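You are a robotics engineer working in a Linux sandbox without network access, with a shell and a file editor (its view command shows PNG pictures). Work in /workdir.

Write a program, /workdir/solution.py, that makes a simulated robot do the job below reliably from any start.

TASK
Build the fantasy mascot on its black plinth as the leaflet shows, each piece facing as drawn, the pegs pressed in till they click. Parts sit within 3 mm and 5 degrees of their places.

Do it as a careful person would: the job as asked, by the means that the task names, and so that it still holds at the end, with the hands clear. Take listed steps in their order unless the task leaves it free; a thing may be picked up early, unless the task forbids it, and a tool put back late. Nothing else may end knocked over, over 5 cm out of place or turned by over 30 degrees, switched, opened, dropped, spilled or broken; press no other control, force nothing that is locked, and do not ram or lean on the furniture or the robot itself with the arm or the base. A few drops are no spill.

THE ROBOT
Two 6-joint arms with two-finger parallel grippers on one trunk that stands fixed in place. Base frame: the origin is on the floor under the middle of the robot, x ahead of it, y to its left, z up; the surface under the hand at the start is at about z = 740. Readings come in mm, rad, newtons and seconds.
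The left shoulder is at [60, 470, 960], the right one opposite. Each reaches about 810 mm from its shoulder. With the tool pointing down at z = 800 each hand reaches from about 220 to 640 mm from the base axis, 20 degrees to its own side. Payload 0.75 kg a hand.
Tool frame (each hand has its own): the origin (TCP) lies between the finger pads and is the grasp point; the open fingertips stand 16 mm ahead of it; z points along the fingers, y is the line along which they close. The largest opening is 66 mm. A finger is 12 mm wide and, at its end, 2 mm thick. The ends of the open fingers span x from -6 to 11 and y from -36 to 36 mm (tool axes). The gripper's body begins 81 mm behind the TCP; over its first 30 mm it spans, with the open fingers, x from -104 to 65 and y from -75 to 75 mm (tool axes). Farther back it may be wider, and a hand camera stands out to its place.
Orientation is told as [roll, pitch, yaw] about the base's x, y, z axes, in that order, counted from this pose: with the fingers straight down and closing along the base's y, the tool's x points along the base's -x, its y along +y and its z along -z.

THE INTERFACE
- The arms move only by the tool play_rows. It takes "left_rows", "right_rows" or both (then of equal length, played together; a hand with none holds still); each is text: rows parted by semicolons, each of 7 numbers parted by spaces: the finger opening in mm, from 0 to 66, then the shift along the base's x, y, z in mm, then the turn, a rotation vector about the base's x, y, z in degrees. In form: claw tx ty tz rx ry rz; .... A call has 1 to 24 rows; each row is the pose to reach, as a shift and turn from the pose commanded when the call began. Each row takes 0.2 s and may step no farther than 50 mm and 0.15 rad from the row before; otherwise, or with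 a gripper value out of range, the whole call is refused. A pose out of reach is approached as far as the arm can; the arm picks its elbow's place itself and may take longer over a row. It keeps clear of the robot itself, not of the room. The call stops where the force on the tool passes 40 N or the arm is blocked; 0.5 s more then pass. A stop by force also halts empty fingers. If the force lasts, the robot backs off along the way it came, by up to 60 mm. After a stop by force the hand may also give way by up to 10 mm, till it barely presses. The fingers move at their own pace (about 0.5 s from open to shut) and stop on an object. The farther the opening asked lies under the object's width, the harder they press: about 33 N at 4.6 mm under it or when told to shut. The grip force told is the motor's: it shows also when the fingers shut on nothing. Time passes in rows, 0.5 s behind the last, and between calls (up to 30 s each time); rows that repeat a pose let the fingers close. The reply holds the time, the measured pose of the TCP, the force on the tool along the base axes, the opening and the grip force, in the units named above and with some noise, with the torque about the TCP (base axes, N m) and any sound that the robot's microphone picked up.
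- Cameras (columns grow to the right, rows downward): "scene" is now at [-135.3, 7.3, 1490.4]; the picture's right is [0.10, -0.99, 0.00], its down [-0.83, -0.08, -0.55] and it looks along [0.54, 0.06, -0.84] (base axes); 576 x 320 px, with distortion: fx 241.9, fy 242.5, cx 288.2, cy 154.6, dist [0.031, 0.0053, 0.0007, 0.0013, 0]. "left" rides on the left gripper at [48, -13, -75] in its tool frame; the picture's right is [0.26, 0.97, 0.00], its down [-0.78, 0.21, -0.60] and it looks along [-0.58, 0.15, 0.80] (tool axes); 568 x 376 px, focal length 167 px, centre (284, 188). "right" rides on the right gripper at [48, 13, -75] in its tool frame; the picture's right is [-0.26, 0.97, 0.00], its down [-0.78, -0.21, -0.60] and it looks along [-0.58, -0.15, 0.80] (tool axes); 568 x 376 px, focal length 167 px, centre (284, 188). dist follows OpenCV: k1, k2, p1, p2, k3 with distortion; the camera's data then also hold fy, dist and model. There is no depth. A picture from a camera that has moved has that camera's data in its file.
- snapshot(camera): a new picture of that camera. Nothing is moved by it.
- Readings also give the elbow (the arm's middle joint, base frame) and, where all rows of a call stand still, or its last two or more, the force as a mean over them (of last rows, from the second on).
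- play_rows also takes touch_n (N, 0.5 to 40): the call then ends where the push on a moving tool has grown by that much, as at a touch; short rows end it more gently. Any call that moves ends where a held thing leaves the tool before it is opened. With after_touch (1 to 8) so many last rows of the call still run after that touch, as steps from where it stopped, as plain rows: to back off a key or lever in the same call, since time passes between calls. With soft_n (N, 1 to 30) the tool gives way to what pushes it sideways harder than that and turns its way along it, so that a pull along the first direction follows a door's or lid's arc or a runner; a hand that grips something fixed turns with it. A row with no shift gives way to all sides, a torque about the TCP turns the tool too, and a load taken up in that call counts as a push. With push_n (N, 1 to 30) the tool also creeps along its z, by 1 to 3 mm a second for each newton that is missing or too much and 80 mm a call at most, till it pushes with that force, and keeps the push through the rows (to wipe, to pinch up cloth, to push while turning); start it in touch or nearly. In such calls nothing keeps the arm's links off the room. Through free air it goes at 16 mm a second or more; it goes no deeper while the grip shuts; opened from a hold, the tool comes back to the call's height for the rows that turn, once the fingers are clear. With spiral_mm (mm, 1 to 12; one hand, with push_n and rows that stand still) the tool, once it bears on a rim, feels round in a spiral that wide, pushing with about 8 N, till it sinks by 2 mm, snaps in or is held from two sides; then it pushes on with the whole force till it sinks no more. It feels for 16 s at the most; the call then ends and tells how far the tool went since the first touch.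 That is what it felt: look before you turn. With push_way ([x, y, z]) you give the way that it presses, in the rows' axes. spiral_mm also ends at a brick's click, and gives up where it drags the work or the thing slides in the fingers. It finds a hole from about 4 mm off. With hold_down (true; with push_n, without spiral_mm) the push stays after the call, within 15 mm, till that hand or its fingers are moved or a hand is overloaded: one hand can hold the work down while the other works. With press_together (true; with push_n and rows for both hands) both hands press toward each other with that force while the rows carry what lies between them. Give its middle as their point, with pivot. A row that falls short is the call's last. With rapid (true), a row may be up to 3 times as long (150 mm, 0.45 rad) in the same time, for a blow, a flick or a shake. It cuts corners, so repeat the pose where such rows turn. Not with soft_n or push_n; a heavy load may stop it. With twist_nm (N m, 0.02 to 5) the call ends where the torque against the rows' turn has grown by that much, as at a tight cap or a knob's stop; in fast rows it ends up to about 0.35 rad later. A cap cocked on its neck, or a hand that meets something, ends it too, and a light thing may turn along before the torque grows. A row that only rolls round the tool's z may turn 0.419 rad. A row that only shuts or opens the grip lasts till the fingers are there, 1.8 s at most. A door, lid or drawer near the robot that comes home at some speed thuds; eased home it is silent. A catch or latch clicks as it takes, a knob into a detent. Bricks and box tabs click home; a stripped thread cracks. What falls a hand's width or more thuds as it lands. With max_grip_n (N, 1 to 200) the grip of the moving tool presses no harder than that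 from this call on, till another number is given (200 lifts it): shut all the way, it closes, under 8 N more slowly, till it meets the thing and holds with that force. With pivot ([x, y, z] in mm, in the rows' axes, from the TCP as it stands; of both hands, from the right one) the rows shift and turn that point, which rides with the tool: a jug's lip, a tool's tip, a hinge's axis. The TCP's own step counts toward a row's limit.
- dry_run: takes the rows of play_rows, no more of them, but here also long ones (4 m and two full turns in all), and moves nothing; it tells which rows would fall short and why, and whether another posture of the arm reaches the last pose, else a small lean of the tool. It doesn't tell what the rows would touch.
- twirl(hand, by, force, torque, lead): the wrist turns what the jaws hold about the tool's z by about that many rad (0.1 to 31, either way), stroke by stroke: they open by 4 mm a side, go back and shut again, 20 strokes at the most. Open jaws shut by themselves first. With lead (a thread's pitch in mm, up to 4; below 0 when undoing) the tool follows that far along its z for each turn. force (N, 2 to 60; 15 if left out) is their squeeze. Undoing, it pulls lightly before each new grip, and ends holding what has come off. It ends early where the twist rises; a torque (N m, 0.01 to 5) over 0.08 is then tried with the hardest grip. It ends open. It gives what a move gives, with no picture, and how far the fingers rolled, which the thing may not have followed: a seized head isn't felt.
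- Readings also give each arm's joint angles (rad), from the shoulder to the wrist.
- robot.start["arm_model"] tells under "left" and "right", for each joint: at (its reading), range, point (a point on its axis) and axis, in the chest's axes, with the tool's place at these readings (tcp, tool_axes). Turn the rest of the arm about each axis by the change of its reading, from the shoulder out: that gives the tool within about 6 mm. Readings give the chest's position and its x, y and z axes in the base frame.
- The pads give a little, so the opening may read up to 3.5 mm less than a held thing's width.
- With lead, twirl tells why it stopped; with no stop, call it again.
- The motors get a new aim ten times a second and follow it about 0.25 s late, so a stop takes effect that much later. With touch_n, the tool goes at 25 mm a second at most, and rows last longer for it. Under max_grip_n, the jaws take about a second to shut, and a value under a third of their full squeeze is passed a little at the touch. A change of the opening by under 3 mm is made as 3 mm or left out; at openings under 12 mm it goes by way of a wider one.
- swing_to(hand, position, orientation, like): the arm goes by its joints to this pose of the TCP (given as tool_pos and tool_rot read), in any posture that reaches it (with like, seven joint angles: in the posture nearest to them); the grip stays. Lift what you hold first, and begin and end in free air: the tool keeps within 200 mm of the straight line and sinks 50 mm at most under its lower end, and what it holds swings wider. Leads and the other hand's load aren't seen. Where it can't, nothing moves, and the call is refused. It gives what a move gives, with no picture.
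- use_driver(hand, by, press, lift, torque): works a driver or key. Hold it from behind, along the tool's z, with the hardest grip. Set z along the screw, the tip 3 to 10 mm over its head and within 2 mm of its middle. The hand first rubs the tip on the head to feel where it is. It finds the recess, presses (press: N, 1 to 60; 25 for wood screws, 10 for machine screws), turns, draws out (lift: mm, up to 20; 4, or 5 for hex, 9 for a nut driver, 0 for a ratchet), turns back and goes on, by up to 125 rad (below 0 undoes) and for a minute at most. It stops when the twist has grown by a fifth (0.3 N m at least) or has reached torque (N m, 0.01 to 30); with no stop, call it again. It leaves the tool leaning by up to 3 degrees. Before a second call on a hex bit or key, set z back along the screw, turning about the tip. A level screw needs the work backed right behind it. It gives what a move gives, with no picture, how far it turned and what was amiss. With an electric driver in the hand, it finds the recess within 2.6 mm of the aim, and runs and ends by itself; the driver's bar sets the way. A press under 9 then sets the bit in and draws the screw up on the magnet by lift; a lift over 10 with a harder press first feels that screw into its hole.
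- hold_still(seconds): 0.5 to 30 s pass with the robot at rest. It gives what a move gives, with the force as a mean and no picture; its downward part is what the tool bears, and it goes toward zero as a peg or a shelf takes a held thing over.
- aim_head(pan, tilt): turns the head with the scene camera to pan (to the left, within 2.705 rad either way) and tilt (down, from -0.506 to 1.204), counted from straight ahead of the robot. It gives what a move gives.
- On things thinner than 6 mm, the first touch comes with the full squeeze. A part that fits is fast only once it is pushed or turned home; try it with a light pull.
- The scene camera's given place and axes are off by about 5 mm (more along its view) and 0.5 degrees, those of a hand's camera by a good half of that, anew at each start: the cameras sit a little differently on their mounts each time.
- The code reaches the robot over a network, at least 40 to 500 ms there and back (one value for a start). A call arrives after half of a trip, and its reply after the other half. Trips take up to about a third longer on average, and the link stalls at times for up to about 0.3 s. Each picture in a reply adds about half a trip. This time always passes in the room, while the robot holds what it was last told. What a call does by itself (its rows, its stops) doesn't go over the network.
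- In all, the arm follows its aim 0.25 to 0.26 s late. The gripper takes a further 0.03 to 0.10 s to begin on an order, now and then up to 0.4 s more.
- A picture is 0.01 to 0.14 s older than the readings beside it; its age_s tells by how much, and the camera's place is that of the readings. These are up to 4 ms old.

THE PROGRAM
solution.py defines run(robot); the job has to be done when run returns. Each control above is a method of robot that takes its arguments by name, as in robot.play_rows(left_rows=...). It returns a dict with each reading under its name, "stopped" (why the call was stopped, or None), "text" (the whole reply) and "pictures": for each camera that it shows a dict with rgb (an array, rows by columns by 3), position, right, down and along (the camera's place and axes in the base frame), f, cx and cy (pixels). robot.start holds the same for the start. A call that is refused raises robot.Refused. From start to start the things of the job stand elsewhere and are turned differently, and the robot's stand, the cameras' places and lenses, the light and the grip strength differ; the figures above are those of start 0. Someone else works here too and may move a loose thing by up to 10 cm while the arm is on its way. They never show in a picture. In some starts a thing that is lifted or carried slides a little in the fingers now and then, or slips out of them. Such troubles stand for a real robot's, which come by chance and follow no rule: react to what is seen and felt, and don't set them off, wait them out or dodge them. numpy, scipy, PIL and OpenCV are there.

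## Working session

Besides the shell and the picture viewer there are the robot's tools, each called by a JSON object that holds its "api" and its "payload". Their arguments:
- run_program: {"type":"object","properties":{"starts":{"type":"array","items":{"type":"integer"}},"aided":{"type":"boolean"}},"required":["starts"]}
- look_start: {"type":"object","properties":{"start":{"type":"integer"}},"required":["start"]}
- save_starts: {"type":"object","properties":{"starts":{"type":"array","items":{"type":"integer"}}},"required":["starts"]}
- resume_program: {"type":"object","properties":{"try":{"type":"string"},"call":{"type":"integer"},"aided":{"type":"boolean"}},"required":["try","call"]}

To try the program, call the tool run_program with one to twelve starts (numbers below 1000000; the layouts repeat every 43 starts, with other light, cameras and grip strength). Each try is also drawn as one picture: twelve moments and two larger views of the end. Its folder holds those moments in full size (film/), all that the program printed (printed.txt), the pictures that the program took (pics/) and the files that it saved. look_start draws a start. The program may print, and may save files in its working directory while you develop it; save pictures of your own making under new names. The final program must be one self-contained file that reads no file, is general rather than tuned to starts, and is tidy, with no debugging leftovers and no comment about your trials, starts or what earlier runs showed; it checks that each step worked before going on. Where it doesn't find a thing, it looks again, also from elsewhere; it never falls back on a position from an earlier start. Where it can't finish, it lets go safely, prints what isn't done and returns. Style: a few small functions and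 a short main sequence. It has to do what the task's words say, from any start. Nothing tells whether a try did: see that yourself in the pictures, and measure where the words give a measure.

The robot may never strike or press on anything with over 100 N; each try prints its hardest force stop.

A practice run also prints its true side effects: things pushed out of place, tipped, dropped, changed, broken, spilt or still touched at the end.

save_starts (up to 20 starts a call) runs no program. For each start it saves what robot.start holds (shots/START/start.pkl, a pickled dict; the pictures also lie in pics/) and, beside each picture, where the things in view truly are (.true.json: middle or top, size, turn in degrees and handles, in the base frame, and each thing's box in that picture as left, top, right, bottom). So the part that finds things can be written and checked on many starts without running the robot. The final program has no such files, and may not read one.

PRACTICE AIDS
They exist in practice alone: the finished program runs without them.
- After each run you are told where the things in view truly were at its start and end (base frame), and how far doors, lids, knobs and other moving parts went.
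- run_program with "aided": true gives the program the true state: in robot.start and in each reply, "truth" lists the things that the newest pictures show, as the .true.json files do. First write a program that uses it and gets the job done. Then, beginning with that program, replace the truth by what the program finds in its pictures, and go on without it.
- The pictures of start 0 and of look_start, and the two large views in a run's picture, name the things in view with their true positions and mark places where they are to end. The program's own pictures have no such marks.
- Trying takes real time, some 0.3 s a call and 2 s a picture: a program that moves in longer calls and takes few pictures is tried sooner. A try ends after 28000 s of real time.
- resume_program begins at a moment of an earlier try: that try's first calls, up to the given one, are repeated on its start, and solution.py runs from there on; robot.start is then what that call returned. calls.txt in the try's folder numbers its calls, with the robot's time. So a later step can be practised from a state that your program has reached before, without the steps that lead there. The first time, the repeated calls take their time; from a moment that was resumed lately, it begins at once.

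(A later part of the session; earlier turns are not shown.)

```bash
cd /workdir && wc -l src/*.py dev.py ts.py && cat src/a_geo.py src/c_model.py
```

```text
   87 src/a_geo.py
  116 src/b_parts.py
  137 src/c_model.py
  112 src/d_compare.py
   60 src/e_kin.py
   84 src/f_arm.py
   77 src/g_world.py
  149 src/h_view.py
  137 src/i_find.py
  223 src/k_move.py
   70 src/l_survey.py
  252 src/m_search.py
   70 src/n_grasp.py
   45 dev.py
   18 ts.py
 1637 total
"""Builds the fantasy mascot on its plinth.

Every piece has a painted 3D model that is fitted to the pictures of the hand cameras. A piece is
picked up, handed over where the first grasp does not suit its seat, steered over its hole while
the other hand watches, pressed home and checked. Lengths are in mm, poses are 4x4 matrices.
"""
from collections import namedtuple
from contextlib import suppress
from functools import lru_cache
from itertools import product

import cv2
import numpy as np
from scipy.interpolate import CubicSpline
from scipy.linalg import block_diag
from scipy.optimize import least_squares
from scipy.sparse import csc_matrix
from scipy.spatial import ConvexHull, cKDTree
from scipy.spatial.distance import cdist
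from scipy.spatial.transform import Rotation

# ---------------------------------------------------------------- geometry

UP = np.array([0., 0., 1.])
DOWN = np.diag([-1., 1., -1.])


def turn(vector):
    return Rotation.from_rotvec(vector).as_matrix()


def turn_of(R):
    return Rotation.from_matrix(R).as_rotvec()


def pose(R=np.eye(3), p=(0, 0, 0)):
    R, p = np.asarray(R), np.asarray(p)
    T = np.zeros(np.broadcast_shapes(R.shape[:-2], p.shape[:-1]) + (4, 4))
    T[..., :3, :3], T[..., :3, 3], T[..., 3, 3] = R, p, 1
    return T


def shift(x=0., y=0., z=0.):
    return pose(p=(x, y, z))


def inv(T):
    return np.linalg.inv(T)


def apply(T, points):
    points = np.asarray(points)
    place = T[..., None, :3, 3] if points.ndim > 1 else T[..., :3, 3]
    return points @ np.swapaxes(T[..., :3, :3], -1, -2) + place


def norm(v):
    return np.linalg.norm(v, axis=-1)


def unit(v):
    return v / (norm(v)[..., None] + 1e-12)


def step_pose(d):
    return pose(turn(d[..., 3:]), d[..., :3])


def step_of(T):
    return np.concatenate([T[..., :3, 3], turn_of(T[..., :3, :3])], -1)


def adjoint(T):
    R = T[:3, :3]
    return np.block([[R, np.cross(T[:3, 3], R.T).T], [np.zeros((3, 3)), R]])


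def weight(mm, rad):
    return np.diag([mm ** -2.] * 3 + [rad ** -2.] * 3)


def box(xs, ys, zs):
    return np.array([[x, y, z] for x in xs for y in ys for z in zs], float)


def planes_of(corners):
    return np.unique(ConvexHull(corners).equations.round(4), axis=0)
# ---------------------------------------------------------------- models of the pieces


def paint(part, v, u):
    """The folk pattern: rows of eyes and of triangles, parted by dots and lines."""
    band = np.floor(v * part['bands'])
    y, x = v * part['bands'] - band, u % 1 - .5
    eye = (part['bands'] - band) % 2 == 1
    ground, ring, triangle = part['colours']
    out = np.zeros(y.shape + (3,), np.float32) + COLOUR[ground]
    for k, colour in part.get('caps', ()):
        out[band == k] = COLOUR[colour]
    out[np.hypot((y - .16) / .05, (u * 3 % 1 - .5) / .25) < 1] = COLOUR['white']
    out[eye & (np.hypot((y - .572) / .217, x / .305) < 1)] = COLOUR[ring]
    out[eye & (np.hypot((y - .572) / .087, x / .135) < 1)] = COLOUR['black']
    out[(np.abs(y - .968) < .02) & (band < part['bands'] - 1)] = COLOUR['black']
    out[~eye & (np.abs(x) < .74 * (y - .452))] = COLOUR[triangle]
    return out


def skin(part, v, u):
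    """Points of the lofted skin, v along it and u (in repeats of the pattern) round it."""
    rings = np.array(part['rings'], float)
    x, y, z, a, b = CubicSpline(np.linspace(0, 1, rings.shape[1]), rings, axis=1)(v)
    angle = 2 * np.pi * u / part['repeats']
    swell = 1 + part['square'] * np.sin(2 * angle) ** 2
    across, along = np.maximum(a, .05) * swell * np.cos(angle), np.maximum(b, .05) * swell * np.sin(angle)
    if 'floor' in part:
        return np.stack(np.broadcast_arrays(x, y + across, np.maximum(z + along, part['floor'])), -1)
    return np.stack(np.broadcast_arrays(x + across, y + along, z), -1)


def facets(grid):
    """Middles and area normals of a grid's cells."""
    a, b, c, d = grid[:-1, :-1], grid[:-1, 1:], grid[1:, 1:], grid[1:, :-1]
    return ((a + b + c + d) / 4).reshape(-1, 3), np.cross(b - d, c - a).reshape(-1, 3) / 2


def spacing(part, step):
    v = np.linspace(0, 1, 100)
    grid = skin(part, v[:, None], np.linspace(0, part['repeats'], 25)[None])
    length = np.r_[0, np.cumsum(norm(np.diff(grid, axis=0)).max(1))]
    girth = norm(np.diff(grid, axis=1)).max() * 24
    rows = np.interp(np.linspace(0, length[-1], int(length[-1] / step) + 2), length, v)
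    return rows, np.linspace(0, part['repeats'], int(girth / step) + 7)


def decorate(part, points, colours):
    """Paints the holes, and the head's eyes and mouth."""
    x, y, z = np.moveaxis(points, -1, 0)
    for hx, hy, side, width in part.get('holes', ()):
        inside = np.maximum(np.abs(x - hx), np.abs(y - hy)) < width / 2
        colours[inside & ((z - z.mean()) * side > 0)] = COLOUR['hole']
    for sx, sz, a, b, colour in part.get('spots', ()):
        colours[np.hypot((x - sx) / a, (z - sz) / b) < 1] = COLOUR[colour]
    return colours


def peg_grid(x, y, z0, z1, width, step):
    n = int(8 / step) + 1
    a, one = np.linspace(-1, 1, n + 1)[:-1], np.ones(n)
    square = np.r_[np.c_[a, -one], np.c_[one, a], np.c_[-a, one], np.c_[-one, -a], [[-1, -1]]]
    way = np.sign(z1 - z0)
    z = np.r_[np.linspace(z0, z1 - 2 * way, 2 * n + 1), z1 - way, [z1] * (n // 2 + 2)]
    r = np.r_[[width / 2] * (2 * n + 1), width / 2 - .5, np.linspace(width / 2 - 1, 0, n // 2 + 2)]
    grid = np.dstack([r[:, None, None] * square + [x, y], z[:, None] + 0 * square[:, 0]])
    return grid[::int(way)]


def loft_cloud(part, step, v, u):
    fine_v, fine_u = (np.interp((np.arange(3 * len(a) - 3) + .5) / 3, np.arange(len(a)), a) for a in (v, u))
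    colours = paint(part, *np.broadcast_arrays(fine_v[:, None], fine_u[None]))
    if 'holes' in part:
        colours = decorate(part, skin(part, fine_v[:, None], fine_u[None]), colours)
    colours = cv2.resize(colours, (len(u) - 1, len(v) - 1), interpolation=cv2.INTER_AREA)
    grid = skin(part, v[:, None], u[None])
    k = np.linspace(0, 1, len(u) // 7 + 2)[:, None, None]
    low, high = grid[0].mean(0), grid[-1].mean(0)
    faces = [(grid, colours.reshape(-1, 3)), (low + k * (grid[0] - low), COLOUR[part['colours'][0]]),
             (high + k[::-1] * (grid[-1] - high), COLOUR[part['colours'][0]])]
    model = join_faces(faces)
    for x, y, root, tip, width in part.get('pegs', ()):
        bare = (np.abs(model[0] - [x, y, root]) > [width / 2, width / 2, 1]).any(1)
        peg = join_faces([(peg_grid(x, y, root, tip, width, step), COLOUR['wood'])])
        model = [np.r_[old[bare], new] for old, new in zip(model, peg)]
    return model


def join_faces(faces):
    cells = [facets(grid) for grid, _ in faces]
    colours = [np.broadcast_to(colour, cell[0].shape) for cell, (_, colour) in zip(cells, faces)]
    return [np.vstack(a).astype(np.float32) for a in (*zip(*cells), colours)]


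def plinth_cloud(step):
    """The plinth's top with its ovals, holes and arrow."""
    nx, ny = int(210 / step), int(110 / step)
    x, y = np.meshgrid((np.arange(3 * nx) + .5) * 70 / nx - 105, (np.arange(3 * ny) + .5) * 110 / 3 / ny - 55)
    y = np.abs(y)
    colours = np.zeros(x.shape + (3,), np.float32) + COLOUR['slate']
    for oval, hole, colour in ((-48.4, -44, 'violet'), (37.7, 42, 'orange')):
        colours[np.hypot((x - oval) / 19, (y - 17) / 12.5) < 1] = COLOUR[colour]
        colours[np.maximum(np.abs(x - hole), np.abs(y - 17)) < 4.6] = COLOUR['hole']
    colours[(x < -73) & (y < .65 * (x + 95))] = COLOUR['yellow']
    colours = cv2.resize(colours, (nx, ny), interpolation=cv2.INTER_AREA)
    x, y = np.meshgrid(np.linspace(-105, 105, nx + 1), np.linspace(-55, 55, ny + 1))
    points, normals, colours = join_faces([(np.dstack([x, y, 0 * x]), colours.reshape(-1, 3))])
    keep = (points[:, 0] > -101) & (points[:, 0] < 66) & (np.abs(points[:, 1]) < 39)
    return points[keep], normals[keep], colours[keep]


def part_of(kind):
    """The model of a kind of piece; a right one is the left one mirrored."""
    part = dict(PARTS[kind.replace('right', 'left')])
    if kind.startswith('right'):
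        part['rings'] = np.array(part['rings']) * [[1], [-1], [1], [1], [1]]
    return part


@lru_cache(maxsize=60)
def cloud(kind, step):
    """Points, area normals and colours of a piece, about a step apart."""
    if kind == 'plinth':
        return plinth_cloud(step)
    part = part_of(kind)
    return loft_cloud(part, step, *spacing(part, step))


@lru_cache
def length_of(kind):
    return np.ptp(cloud(kind, 4.)[0], axis=0).max()


@lru_cache
def middle_of(kind):
    points, normals, _ = cloud(kind, 4.)
    return np.average(points, 0, norm(normals)).astype(float)
```

```bash
cd /workdir && cat src/b_parts.py | cut -c1-220 && cat src/e_kin.py src/f_arm.py
```

```text
# ---------------------------------------------------------------- the kit

COLOUR = dict(purple=(90, 56, 148), pink=(210, 74, 137), yellow=(222, 181, 36), orange=(206, 103, 36),
    teal=(40, 136, 150), green=(70, 147, 73), red=(170, 40, 27), blue=(55, 85, 180), white=(220, 222, 222),
    black=(38, 30, 36), wood=(190, 165, 130), violet=(125, 80, 190), slate=(50, 48, 55), hole=(10, 9, 8))

# In a piece's frame the mascot faces -x and z is up. rings: middle (x, y, z) and half axes of the
# sections along the piece. pegs: x, y, z of root, z of tip, width. holes: x, y, side, width.
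PARTS = {
    'front leg': dict(
        colours=('purple', 'pink', 'yellow'), bands=5, repeats=5, square=0.08,
        pegs=[(0, 0, 0, -12, 8), (0, 0, 58.6, 70, 8)],
        rings=[
            [-5.1, -5.1, -4.1, -1.5, 0, 0.4, 0.7, 0.9, 1, 0.8, 0.5, 0.1, 0, 0, 0, 0],
            [0] * 16,
            [0, 4.5, 8.1, 10.5, 13.9, 17.9, 22, 26.4, 30.3, 34.4, 38.4, 42.3, 46.3, 50.7, 54.7, 58.6],
            [15, 14.6, 12.6, 9.2, 7.6, 7.7, 7.7, 7.9, 8.1, 8.6, 9.4, 10.4, 11.1, 11.5, 11.8, 12],
            [9, 8.8, 8.7, 7.8, 7.4, 7.5, 7.4, 7.4, 7.4, 7.6, 7.8, 8.2, 8.4, 8.7, 8.7, 9]]),
    'hind leg': dict(
        colours=('orange', 'teal', 'purple'), bands=5, repeats=7, square=0.08,
        pegs=[(0, 0, 0, -12, 8), (0, 0, 58.3, 70, 8)],
        rings=[
            [-6, -5.5, -3.7, 0, 4, 5.5, 6, 5.7, 4.3, 2.1, -0.1, -1.7, -2, -1.7, -1.1, 0],
            [0] * 16,
            [0, 5, 8.6, 10.5, 13, 16.7, 21, 25.9, 29.5, 33.2, 36.7, 40.8, 45.2, 50.1, 54.4, 58.3],
            [18, 17.1, 14.8, 11.7, 8.7, 8.3, 9.2, 10.9, 13, 15.6, 18.1, 19.8, 20.2, 20.1, 19.8, 19.1],
            [9.4, 9.4, 9.3, 8.7, 8.2, 8.1, 8.3, 8.6, 9, 9.4, 9.7, 10, 10, 10.1, 10, 10.2]]),
    'body': dict(
        colours=('teal', 'yellow', 'pink'), bands=11, repeats=14, square=0.10, floor=-28.6,
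        caps=[(0, 'yellow'), (1, 'yellow'), (10, 'pink')],
        holes=[(-58, 0, 1, 8.6), (66, 0, 1, 8.6), (-20.4, 17, 1, 7.6), (-20.4, -17, 1, 7.6),
            (-30.5, 0, 1, 6.6), (-11.5, 0, 1, 6.6), (7.5, 0, 1, 6.6), (26.5, 0, 1, 6.6), (45.5, 0, 1, 6.6)],
        rings=[
            [-84.2, -80.4, -75, -67.9, -59.6, -51.2, -42.8, -34, -25.8, -17, -8.5, 0, 8.8, 17.4, 25.9, 34.3,
                42.7, 51.5, 59.5, 67.6, 74.9, 80.9, 85.7],
            [0] * 23,
            [4.8, 3.7, 2.3, 0.4, -1.2, -2.2, -2.5, -2.1, -1.5, -0.8, -0.4, 0, 0.3, 0.5, 0.3, -0.4, -1.1, -1.4,
                -1.4, -1.3, -1, -0.3, 0.8],
            [8.4, 15.3, 20.4, 23.7, 25.7, 27.2, 27.9, 28.4, 28.8, 29, 28.8, 28.9, 28.9, 29, 28.8, 28.7, 28.3,
                27.6, 26, 23.5, 19.7, 13.9, 6.5],
            [6.2, 15.9, 23, 27.4, 30.2, 32.1, 33.1, 34.1, 34.9, 35.6, 36.3, 37, 37.6, 38, 38, 37.3, 36, 34.4,
                32.2, 28.9, 24.2, 17.7, 9.7]]),
    'spine': dict(
        colours=('yellow', 'blue', 'red'), bands=3, repeats=4, square=0.08,
        pegs=[(0, 0, 0, -14, 6)],
        rings=[
            [0, -0.9, -0.5, 0.4, 1.6, 2.7, 4.3, 6.2, 8.2],
            [0] * 9,
            [0, 3.6, 7.5, 11.7, 15.7, 19.6, 23.4, 27.1, 29.9],
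            [6.6, 7.7, 7.7, 7.2, 6.5, 5.3, 3.9, 2.3, 1.2],
            [4.5, 4.4, 4.5, 4.3, 4.3, 3.7, 2.9, 2, 0.8]]),
    'tail': dict(
        colours=('pink', 'teal', 'yellow'), bands=6, repeats=5, square=0.08,
        pegs=[(0, 0, 0, -16, 8), (23.9, 0, 64.7, 76, 6)],
        rings=[
            [0, 1.8, 4.4, 7.7, 11.1, 14.3, 17.2, 20, 22.4, 23.7, 23.9, 23.9, 23.9],
            [0] * 13,
            [0, 5.7, 10.9, 16.1, 20.8, 25.7, 30.9, 36.3, 41.6, 47.2, 53.2, 59.3, 64.7],
            [5.3, 7.6, 8.3, 8.7, 8.9, 9.1, 9.1, 8.8, 8.4, 8.2, 8.1, 8.1, 8],
            [5.1, 7.2, 8.1, 8.4, 8.8, 8.9, 8.9, 8.6, 8.2, 7.9, 8, 7.9, 8.2]]),
    'flame': dict(
        colours=('orange', 'yellow', 'red'), bands=4, repeats=5, square=0.08,
        rings=[
            [0, 0.1, 0.1, 1.2, 3.2, 5.7, 8.9, 12.5, 16.3],
            [0] * 9,
            [0, 6.5, 13.1, 19.7, 25.9, 31.8, 37.4, 43, 48],
            [9.1, 12.5, 13.9, 13, 10.9, 8.1, 5.1, 2.9, 1],
            [8, 7.7, 7.9, 7.6, 6.8, 5.8, 4.1, 2.5, 0.4]]),
    'neck': dict(
        colours=('yellow', 'purple', 'red'), bands=4, repeats=9, square=0.08,
        pegs=[(0, 0, 0, -16, 8), (-11.7, 0, 39.8, 52, 8)],
        rings=[
            [0, 0.4, 0.5, -0.2, -1.6, -3.1, -4.5, -5.7, -7.5, -9.1, -10.4, -11.3, -11.7],
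            [0] * 13,
            [0, 1.9, 4.5, 7.3, 10.8, 14.4, 17.5, 20.2, 24.1, 27.6, 32, 36, 39.8],
            [6.7, 9.2, 12.2, 15, 17.2, 17.8, 15.7, 13.5, 12, 11.3, 11.1, 11, 11.2],
            [6.6, 10.1, 13.7, 16.9, 19.9, 20.8, 17.7, 14.5, 12.5, 11.2, 11, 11, 11]]),
    'head': dict(
        colours=('green', 'pink', 'yellow'), bands=7, repeats=11, square=0.10, floor=-18.8,
        holes=[(5.5, 10, 1, 6.6), (5.5, -10, 1, 6.6), (29.3, 12, 1, 6.6), (29.3, -12, 1, 6.6)],
        spots=[(-6.4, 5.5, 6.3, 7.8, 'white'), (-5.8, 6.2, 4.1, 4.6, 'orange'), (-5.8, 6.2, 2, 2.2, 'black'),
            (-27, -9.5, 18, 1.6, 'red')],
        rings=[
            [-41.4, -36.9, -30.3, -23.7, -16.8, -10, -3.5, 3.4, 10.1, 17.6, 24.7, 31.6, 37.8, 42.1, 45.4],
            [0] * 15,
            [-7.6, -7.4, -7.2, -6.4, -4.8, -2.7, -1.4, -0.8, 0.2, 0.6, 0.5, 0.6, 0.4, 0, -0.1],
            [5, 11.1, 13.6, 15.1, 16.8, 19.9, 21.7, 22.9, 24.4, 25, 24.4, 23.5, 20.4, 13.8, 7.3],
            [5.3, 10.2, 12.9, 14.6, 15.9, 17.8, 20.2, 22.4, 23.6, 24, 23.7, 22.7, 19.9, 14.9, 8.8]]),
    'left horn': dict(
        colours=('red', 'white', 'yellow'), bands=6, repeats=3, square=0.00,
        pegs=[(0, 0, 0, -14, 6)],
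        rings=[
            [0, -0.2, -0.1, -0.1, -0.3, -1.1, -2.6, -4.4, -6.6, -9.5, -12.8, -16.6, -20.4],
            [0, 0.1, -0.3, -1.3, -2.3, -3.8, -5.5, -7.2, -8.7, -10.1, -11.2, -11.8, -12.2],
            [0, 4.7, 9.6, 14.6, 19.1, 23.8, 28, 32.4, 36.3, 39.9, 43.4, 46.5, 48.9],
            [4.5, 5.9, 5.9, 5.6, 5.4, 5, 4.6, 4.1, 3.7, 3.1, 2.5, 1.7, 0.7],
            [4.2, 5.9, 5.8, 5.6, 5.3, 4.9, 4.6, 4.1, 3.6, 3, 2.4, 1.5, 0.9]]),
    'left ear': dict(
        colours=('blue', 'yellow', 'pink'), bands=4, repeats=4, square=0.08,
        pegs=[(0, 0, 0, -14, 6)],
        rings=[
            [0, -0.9, 0, 1.7, 3.1, 4.8, 6.6, 8.1, 9.3],
            [0, -1.3, -3.4, -6.1, -8.7, -11.6, -14.4, -17.6, -20.6],
            [0, 5.4, 10.7, 15.8, 20.8, 25.7, 30.5, 35.1, 38.9],
            [2.1, 4.3, 4.3, 3.9, 3.7, 3.3, 2.6, 1.8, 1.1],
            [3.8, 6.4, 8.6, 10.8, 10.8, 9.3, 7.1, 4.5, 1]]),
    'left wing': dict(
        colours=('pink', 'yellow', 'purple'), bands=7, repeats=10, square=0.08,
        pegs=[(0, 0, 0, -16, 7)],
        rings=[
            [0, 0, 0.5, 2.1, 4.1, 6.7, 9.7, 13.2, 17.3, 22.1, 27.3, 32.8, 38.9, 45.8, 52],
            [0, -1.9, -3.9, -6.5, -9.3, -12.4, -15.4, -18.4, -21.2, -23.9, -26.4, -28.8, -31.1, -33, -35.1],
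            [0, 8.3, 15.8, 23.1, 30.6, 38.6, 46.2, 53.6, 60.7, 67.6, 73.9, 79.8, 85.1, 89.9, 94.2],
            [4.9, 10.8, 16.1, 21.5, 25, 27.4, 29, 29.8, 28.8, 26, 22.1, 18.1, 13.3, 7.4, 2],
            [4.3, 4.5, 4.5, 4.5, 4.4, 4.4, 4.2, 4, 3.8, 3.5, 3.3, 3, 2.5, 1.9, 1.4]]),
}
# ---------------------------------------------------------------- the arms' kinematics

SIDES = {'left': 1, 'right': -1}
UPPER, FOREARM, HAND = np.array([59.55, 0, 300]), 300., 199.7
LOWEST = np.array([-2.9, -1.6, .42, -2.85, .28, -2.9])
HIGHEST = np.array([2.9, 1.1, 2.75, 2.85, 1.95, 2.9])


def spin(axis, angle):
    angle = np.asarray(angle, float)
    i, j = (axis + 1) % 3, (axis + 2) % 3
    R = np.zeros(angle.shape + (3, 3))
    R[..., axis, axis] = 1
    R[..., i, i] = R[..., j, j] = np.cos(angle)
    R[..., j, i], R[..., i, j] = np.sin(angle), -np.sin(angle)
    return R


def chain(side, q):
    """The tool's pose, and a point and the axis of each joint."""
    q = np.moveaxis(q, -1, 0)
    waist = spin(2, -side * q[0])
    upper = waist @ spin(1, q[1])
    fore = upper @ spin(1, q[2])
    rolled = fore @ spin(2, -side * q[3])
    R = rolled @ spin(1, q[4]) @ spin(2, -side * q[5])
    shoulder = np.broadcast_to([60., 470. * side, 960.], R.shape[:-1])
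    elbow = shoulder + upper @ UPPER
    wrist = elbow + FOREARM * fore[..., 2]
    axes = -side * waist[..., 2], waist[..., 1], waist[..., 1], -side * fore[..., 2], rolled[..., 1], -side * R[..., 2]
    return pose(R, wrist + HAND * R[..., 2]), np.stack([shoulder, shoulder, elbow] + [wrist] * 3, -2), np.stack(axes, -2)


def jacobian(side, q, point):
    """Shift of a point that rides with the tool, and the tool's turn, for each joint."""
    _, points, axes = chain(side, q)
    return np.vstack([np.cross(axes, point - points).T, axes.T])


def joints_for(side, T):
    """Joint angles for tool poses, elbow up and wrist bent forward; NaN where out of reach."""
    x, y, z = np.moveaxis(T[..., :3, 3] - HAND * T[..., :3, 2] - [60, 470 * side, 960], -1, 0)
    upper, kink = norm(UPPER), np.arctan2(UPPER[0], UPPER[2])
    cosine = (x * x + y * y + z * z - upper ** 2 - FOREARM ** 2) / (2 * upper * FOREARM)
    bend = np.arccos(np.where(np.abs(cosine) < 1, cosine, np.nan))
    waist = np.arctan2(y, x)
    lean = np.arctan2(np.hypot(x, y), z) - np.arctan2(FOREARM * np.sin(bend), upper + FOREARM * np.cos(bend)) - kink
    M = np.swapaxes(spin(2, waist) @ spin(1, lean + bend + kink), -1, -2) @ T[..., :3, :3]
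    return np.stack([-side * waist, lean, bend + kink, -side * np.arctan2(M[..., 1, 2], M[..., 0, 2]),
                     np.arccos(np.clip(M[..., 2, 2], -1, 1)), -side * np.arctan2(M[..., 2, 1], -M[..., 2, 0])], -1)


def slack(q):
    """How far joint angles lie inside their working range."""
    return np.nan_to_num(np.minimum(q - LOWEST, HIGHEST - q).min(-1), nan=-1)


def lens(side):
    """A hand camera's pose in the tool's frame."""
    return pose(spin(2, -side * .259) @ spin(1, -.640) @ spin(2, np.pi / 2), [48.5, -13 * side, -74.7])
# ---------------------------------------------------------------- moving the arms


class Arm:
    """One arm. Readings and aims are the motors' angles; q, tool and camera are the calibrated ones."""

    def __init__(self, robot, name):
        self.robot, self.name, self.side = robot, name, SIDES[name]
        self.offset, self.mount, self.trim = np.zeros((3, 6))
        self.claw, self.other = 66., None
        self.load, self.grip = None, None
        self.note(robot.start)
        self.aim = self.reading

    def note(self, reply):
        self.reading = np.delete(reply[self.name + '_joint angles'], 2)
        self.opening, self.force = reply[self.name + '_opening'], np.array(reply[self.name + '_ft_force'])
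        R = Rotation.from_euler('xyz', reply[self.name + '_tool_rot']).as_matrix() @ DOWN
        self.note_pose(pose(R, reply[self.name + '_tool_pos']))

    def note_pose(self, T):
        """Takes the joint angles from the tool's pose, which is read more finely."""
        finer = joints_for(self.side, T)
        if np.abs(finer - self.reading).max() < .1:
            self.reading = finer
        if self.load:
            self.load.T = self.tool @ self.grip

    @property
    def q(self):
        return self.reading + self.offset

    @property
    def tool(self):
        return chain(self.side, self.q)[0]

    @property
    def lens(self):
        return lens(self.side) @ step_pose(self.mount)

    def rows(self, aims):
        here, poses = chain(self.side, self.aim)[0], chain(self.side, aims)[0]
        turns = np.degrees(turn_of(poses[:, :3, :3] @ here[:3, :3].T))
        rows = np.c_[np.full(len(aims), self.claw), poses[:, :3, 3] - here[:3, 3], turns]
        return ';'.join(' '.join('%.3f' % value for value in row) for row in rows)

    def resync(self):
        """Commands the pose that the arm is in, so that its aim is known again."""
        T = chain(self.side, self.reading)[0]
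        self.aim = self.reading
        self.note(self.robot.swing_to(hand=self.name, position=T[:3, 3].tolist(), like=np.insert(self.aim, 2, 0).tolist(),
                                      orientation=Rotation.from_matrix(T[:3, :3] @ DOWN).as_euler('xyz').tolist()))


def row_steps(side, way, pace=1.):
    """Aims along a way in joint space, one for each row."""
    fine = np.vstack([np.linspace(a, b, 40, endpoint=False) for a, b in zip(way, way[1:])] + [way[-1]])
    T = chain(side, fine)[0]
    cost = np.max([norm(np.diff(T[:, :3, 3], axis=0)) / 45, np.abs(np.diff(fine, axis=0)).max(1) / .3,
                   norm(turn_of(T[1:, :3, :3] @ np.swapaxes(T[:-1, :3, :3], 1, 2))) / .135], 0)
    cost = np.r_[0, np.cumsum(cost / pace + 1e-9)]
    marks = np.linspace(0, cost[-1], int(cost[-1]) + 2)[1:]
    return np.stack([np.interp(marks, cost, column) for column in fine.T], 1)


def cut_short(reply):
    return reply['stopped'] or 'out of reach' in reply['text']


def play(aims, rest=1, **options):
    """Plays a list of aims for each given arm and returns the last reply."""
    count = max(len(a) for a in aims.values()) + rest
    aims = {arm: np.array(a)[np.minimum(np.arange(count), len(a) - 1)] for arm, a in aims.items()}
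    first = next(iter(aims))
    for i in range(0, count, 24):
        rows = {arm.name + '_rows': arm.rows(a[i:i + 24]) for arm, a in aims.items()}
        reply = first.robot.play_rows(**rows, **options)
        for arm in (first, first.other):
            arm.note(reply)
        for arm, a in aims.items():
            arm.aim = a[i:i + 24][-1]
        if cut_short(reply):
            break
    return reply
```

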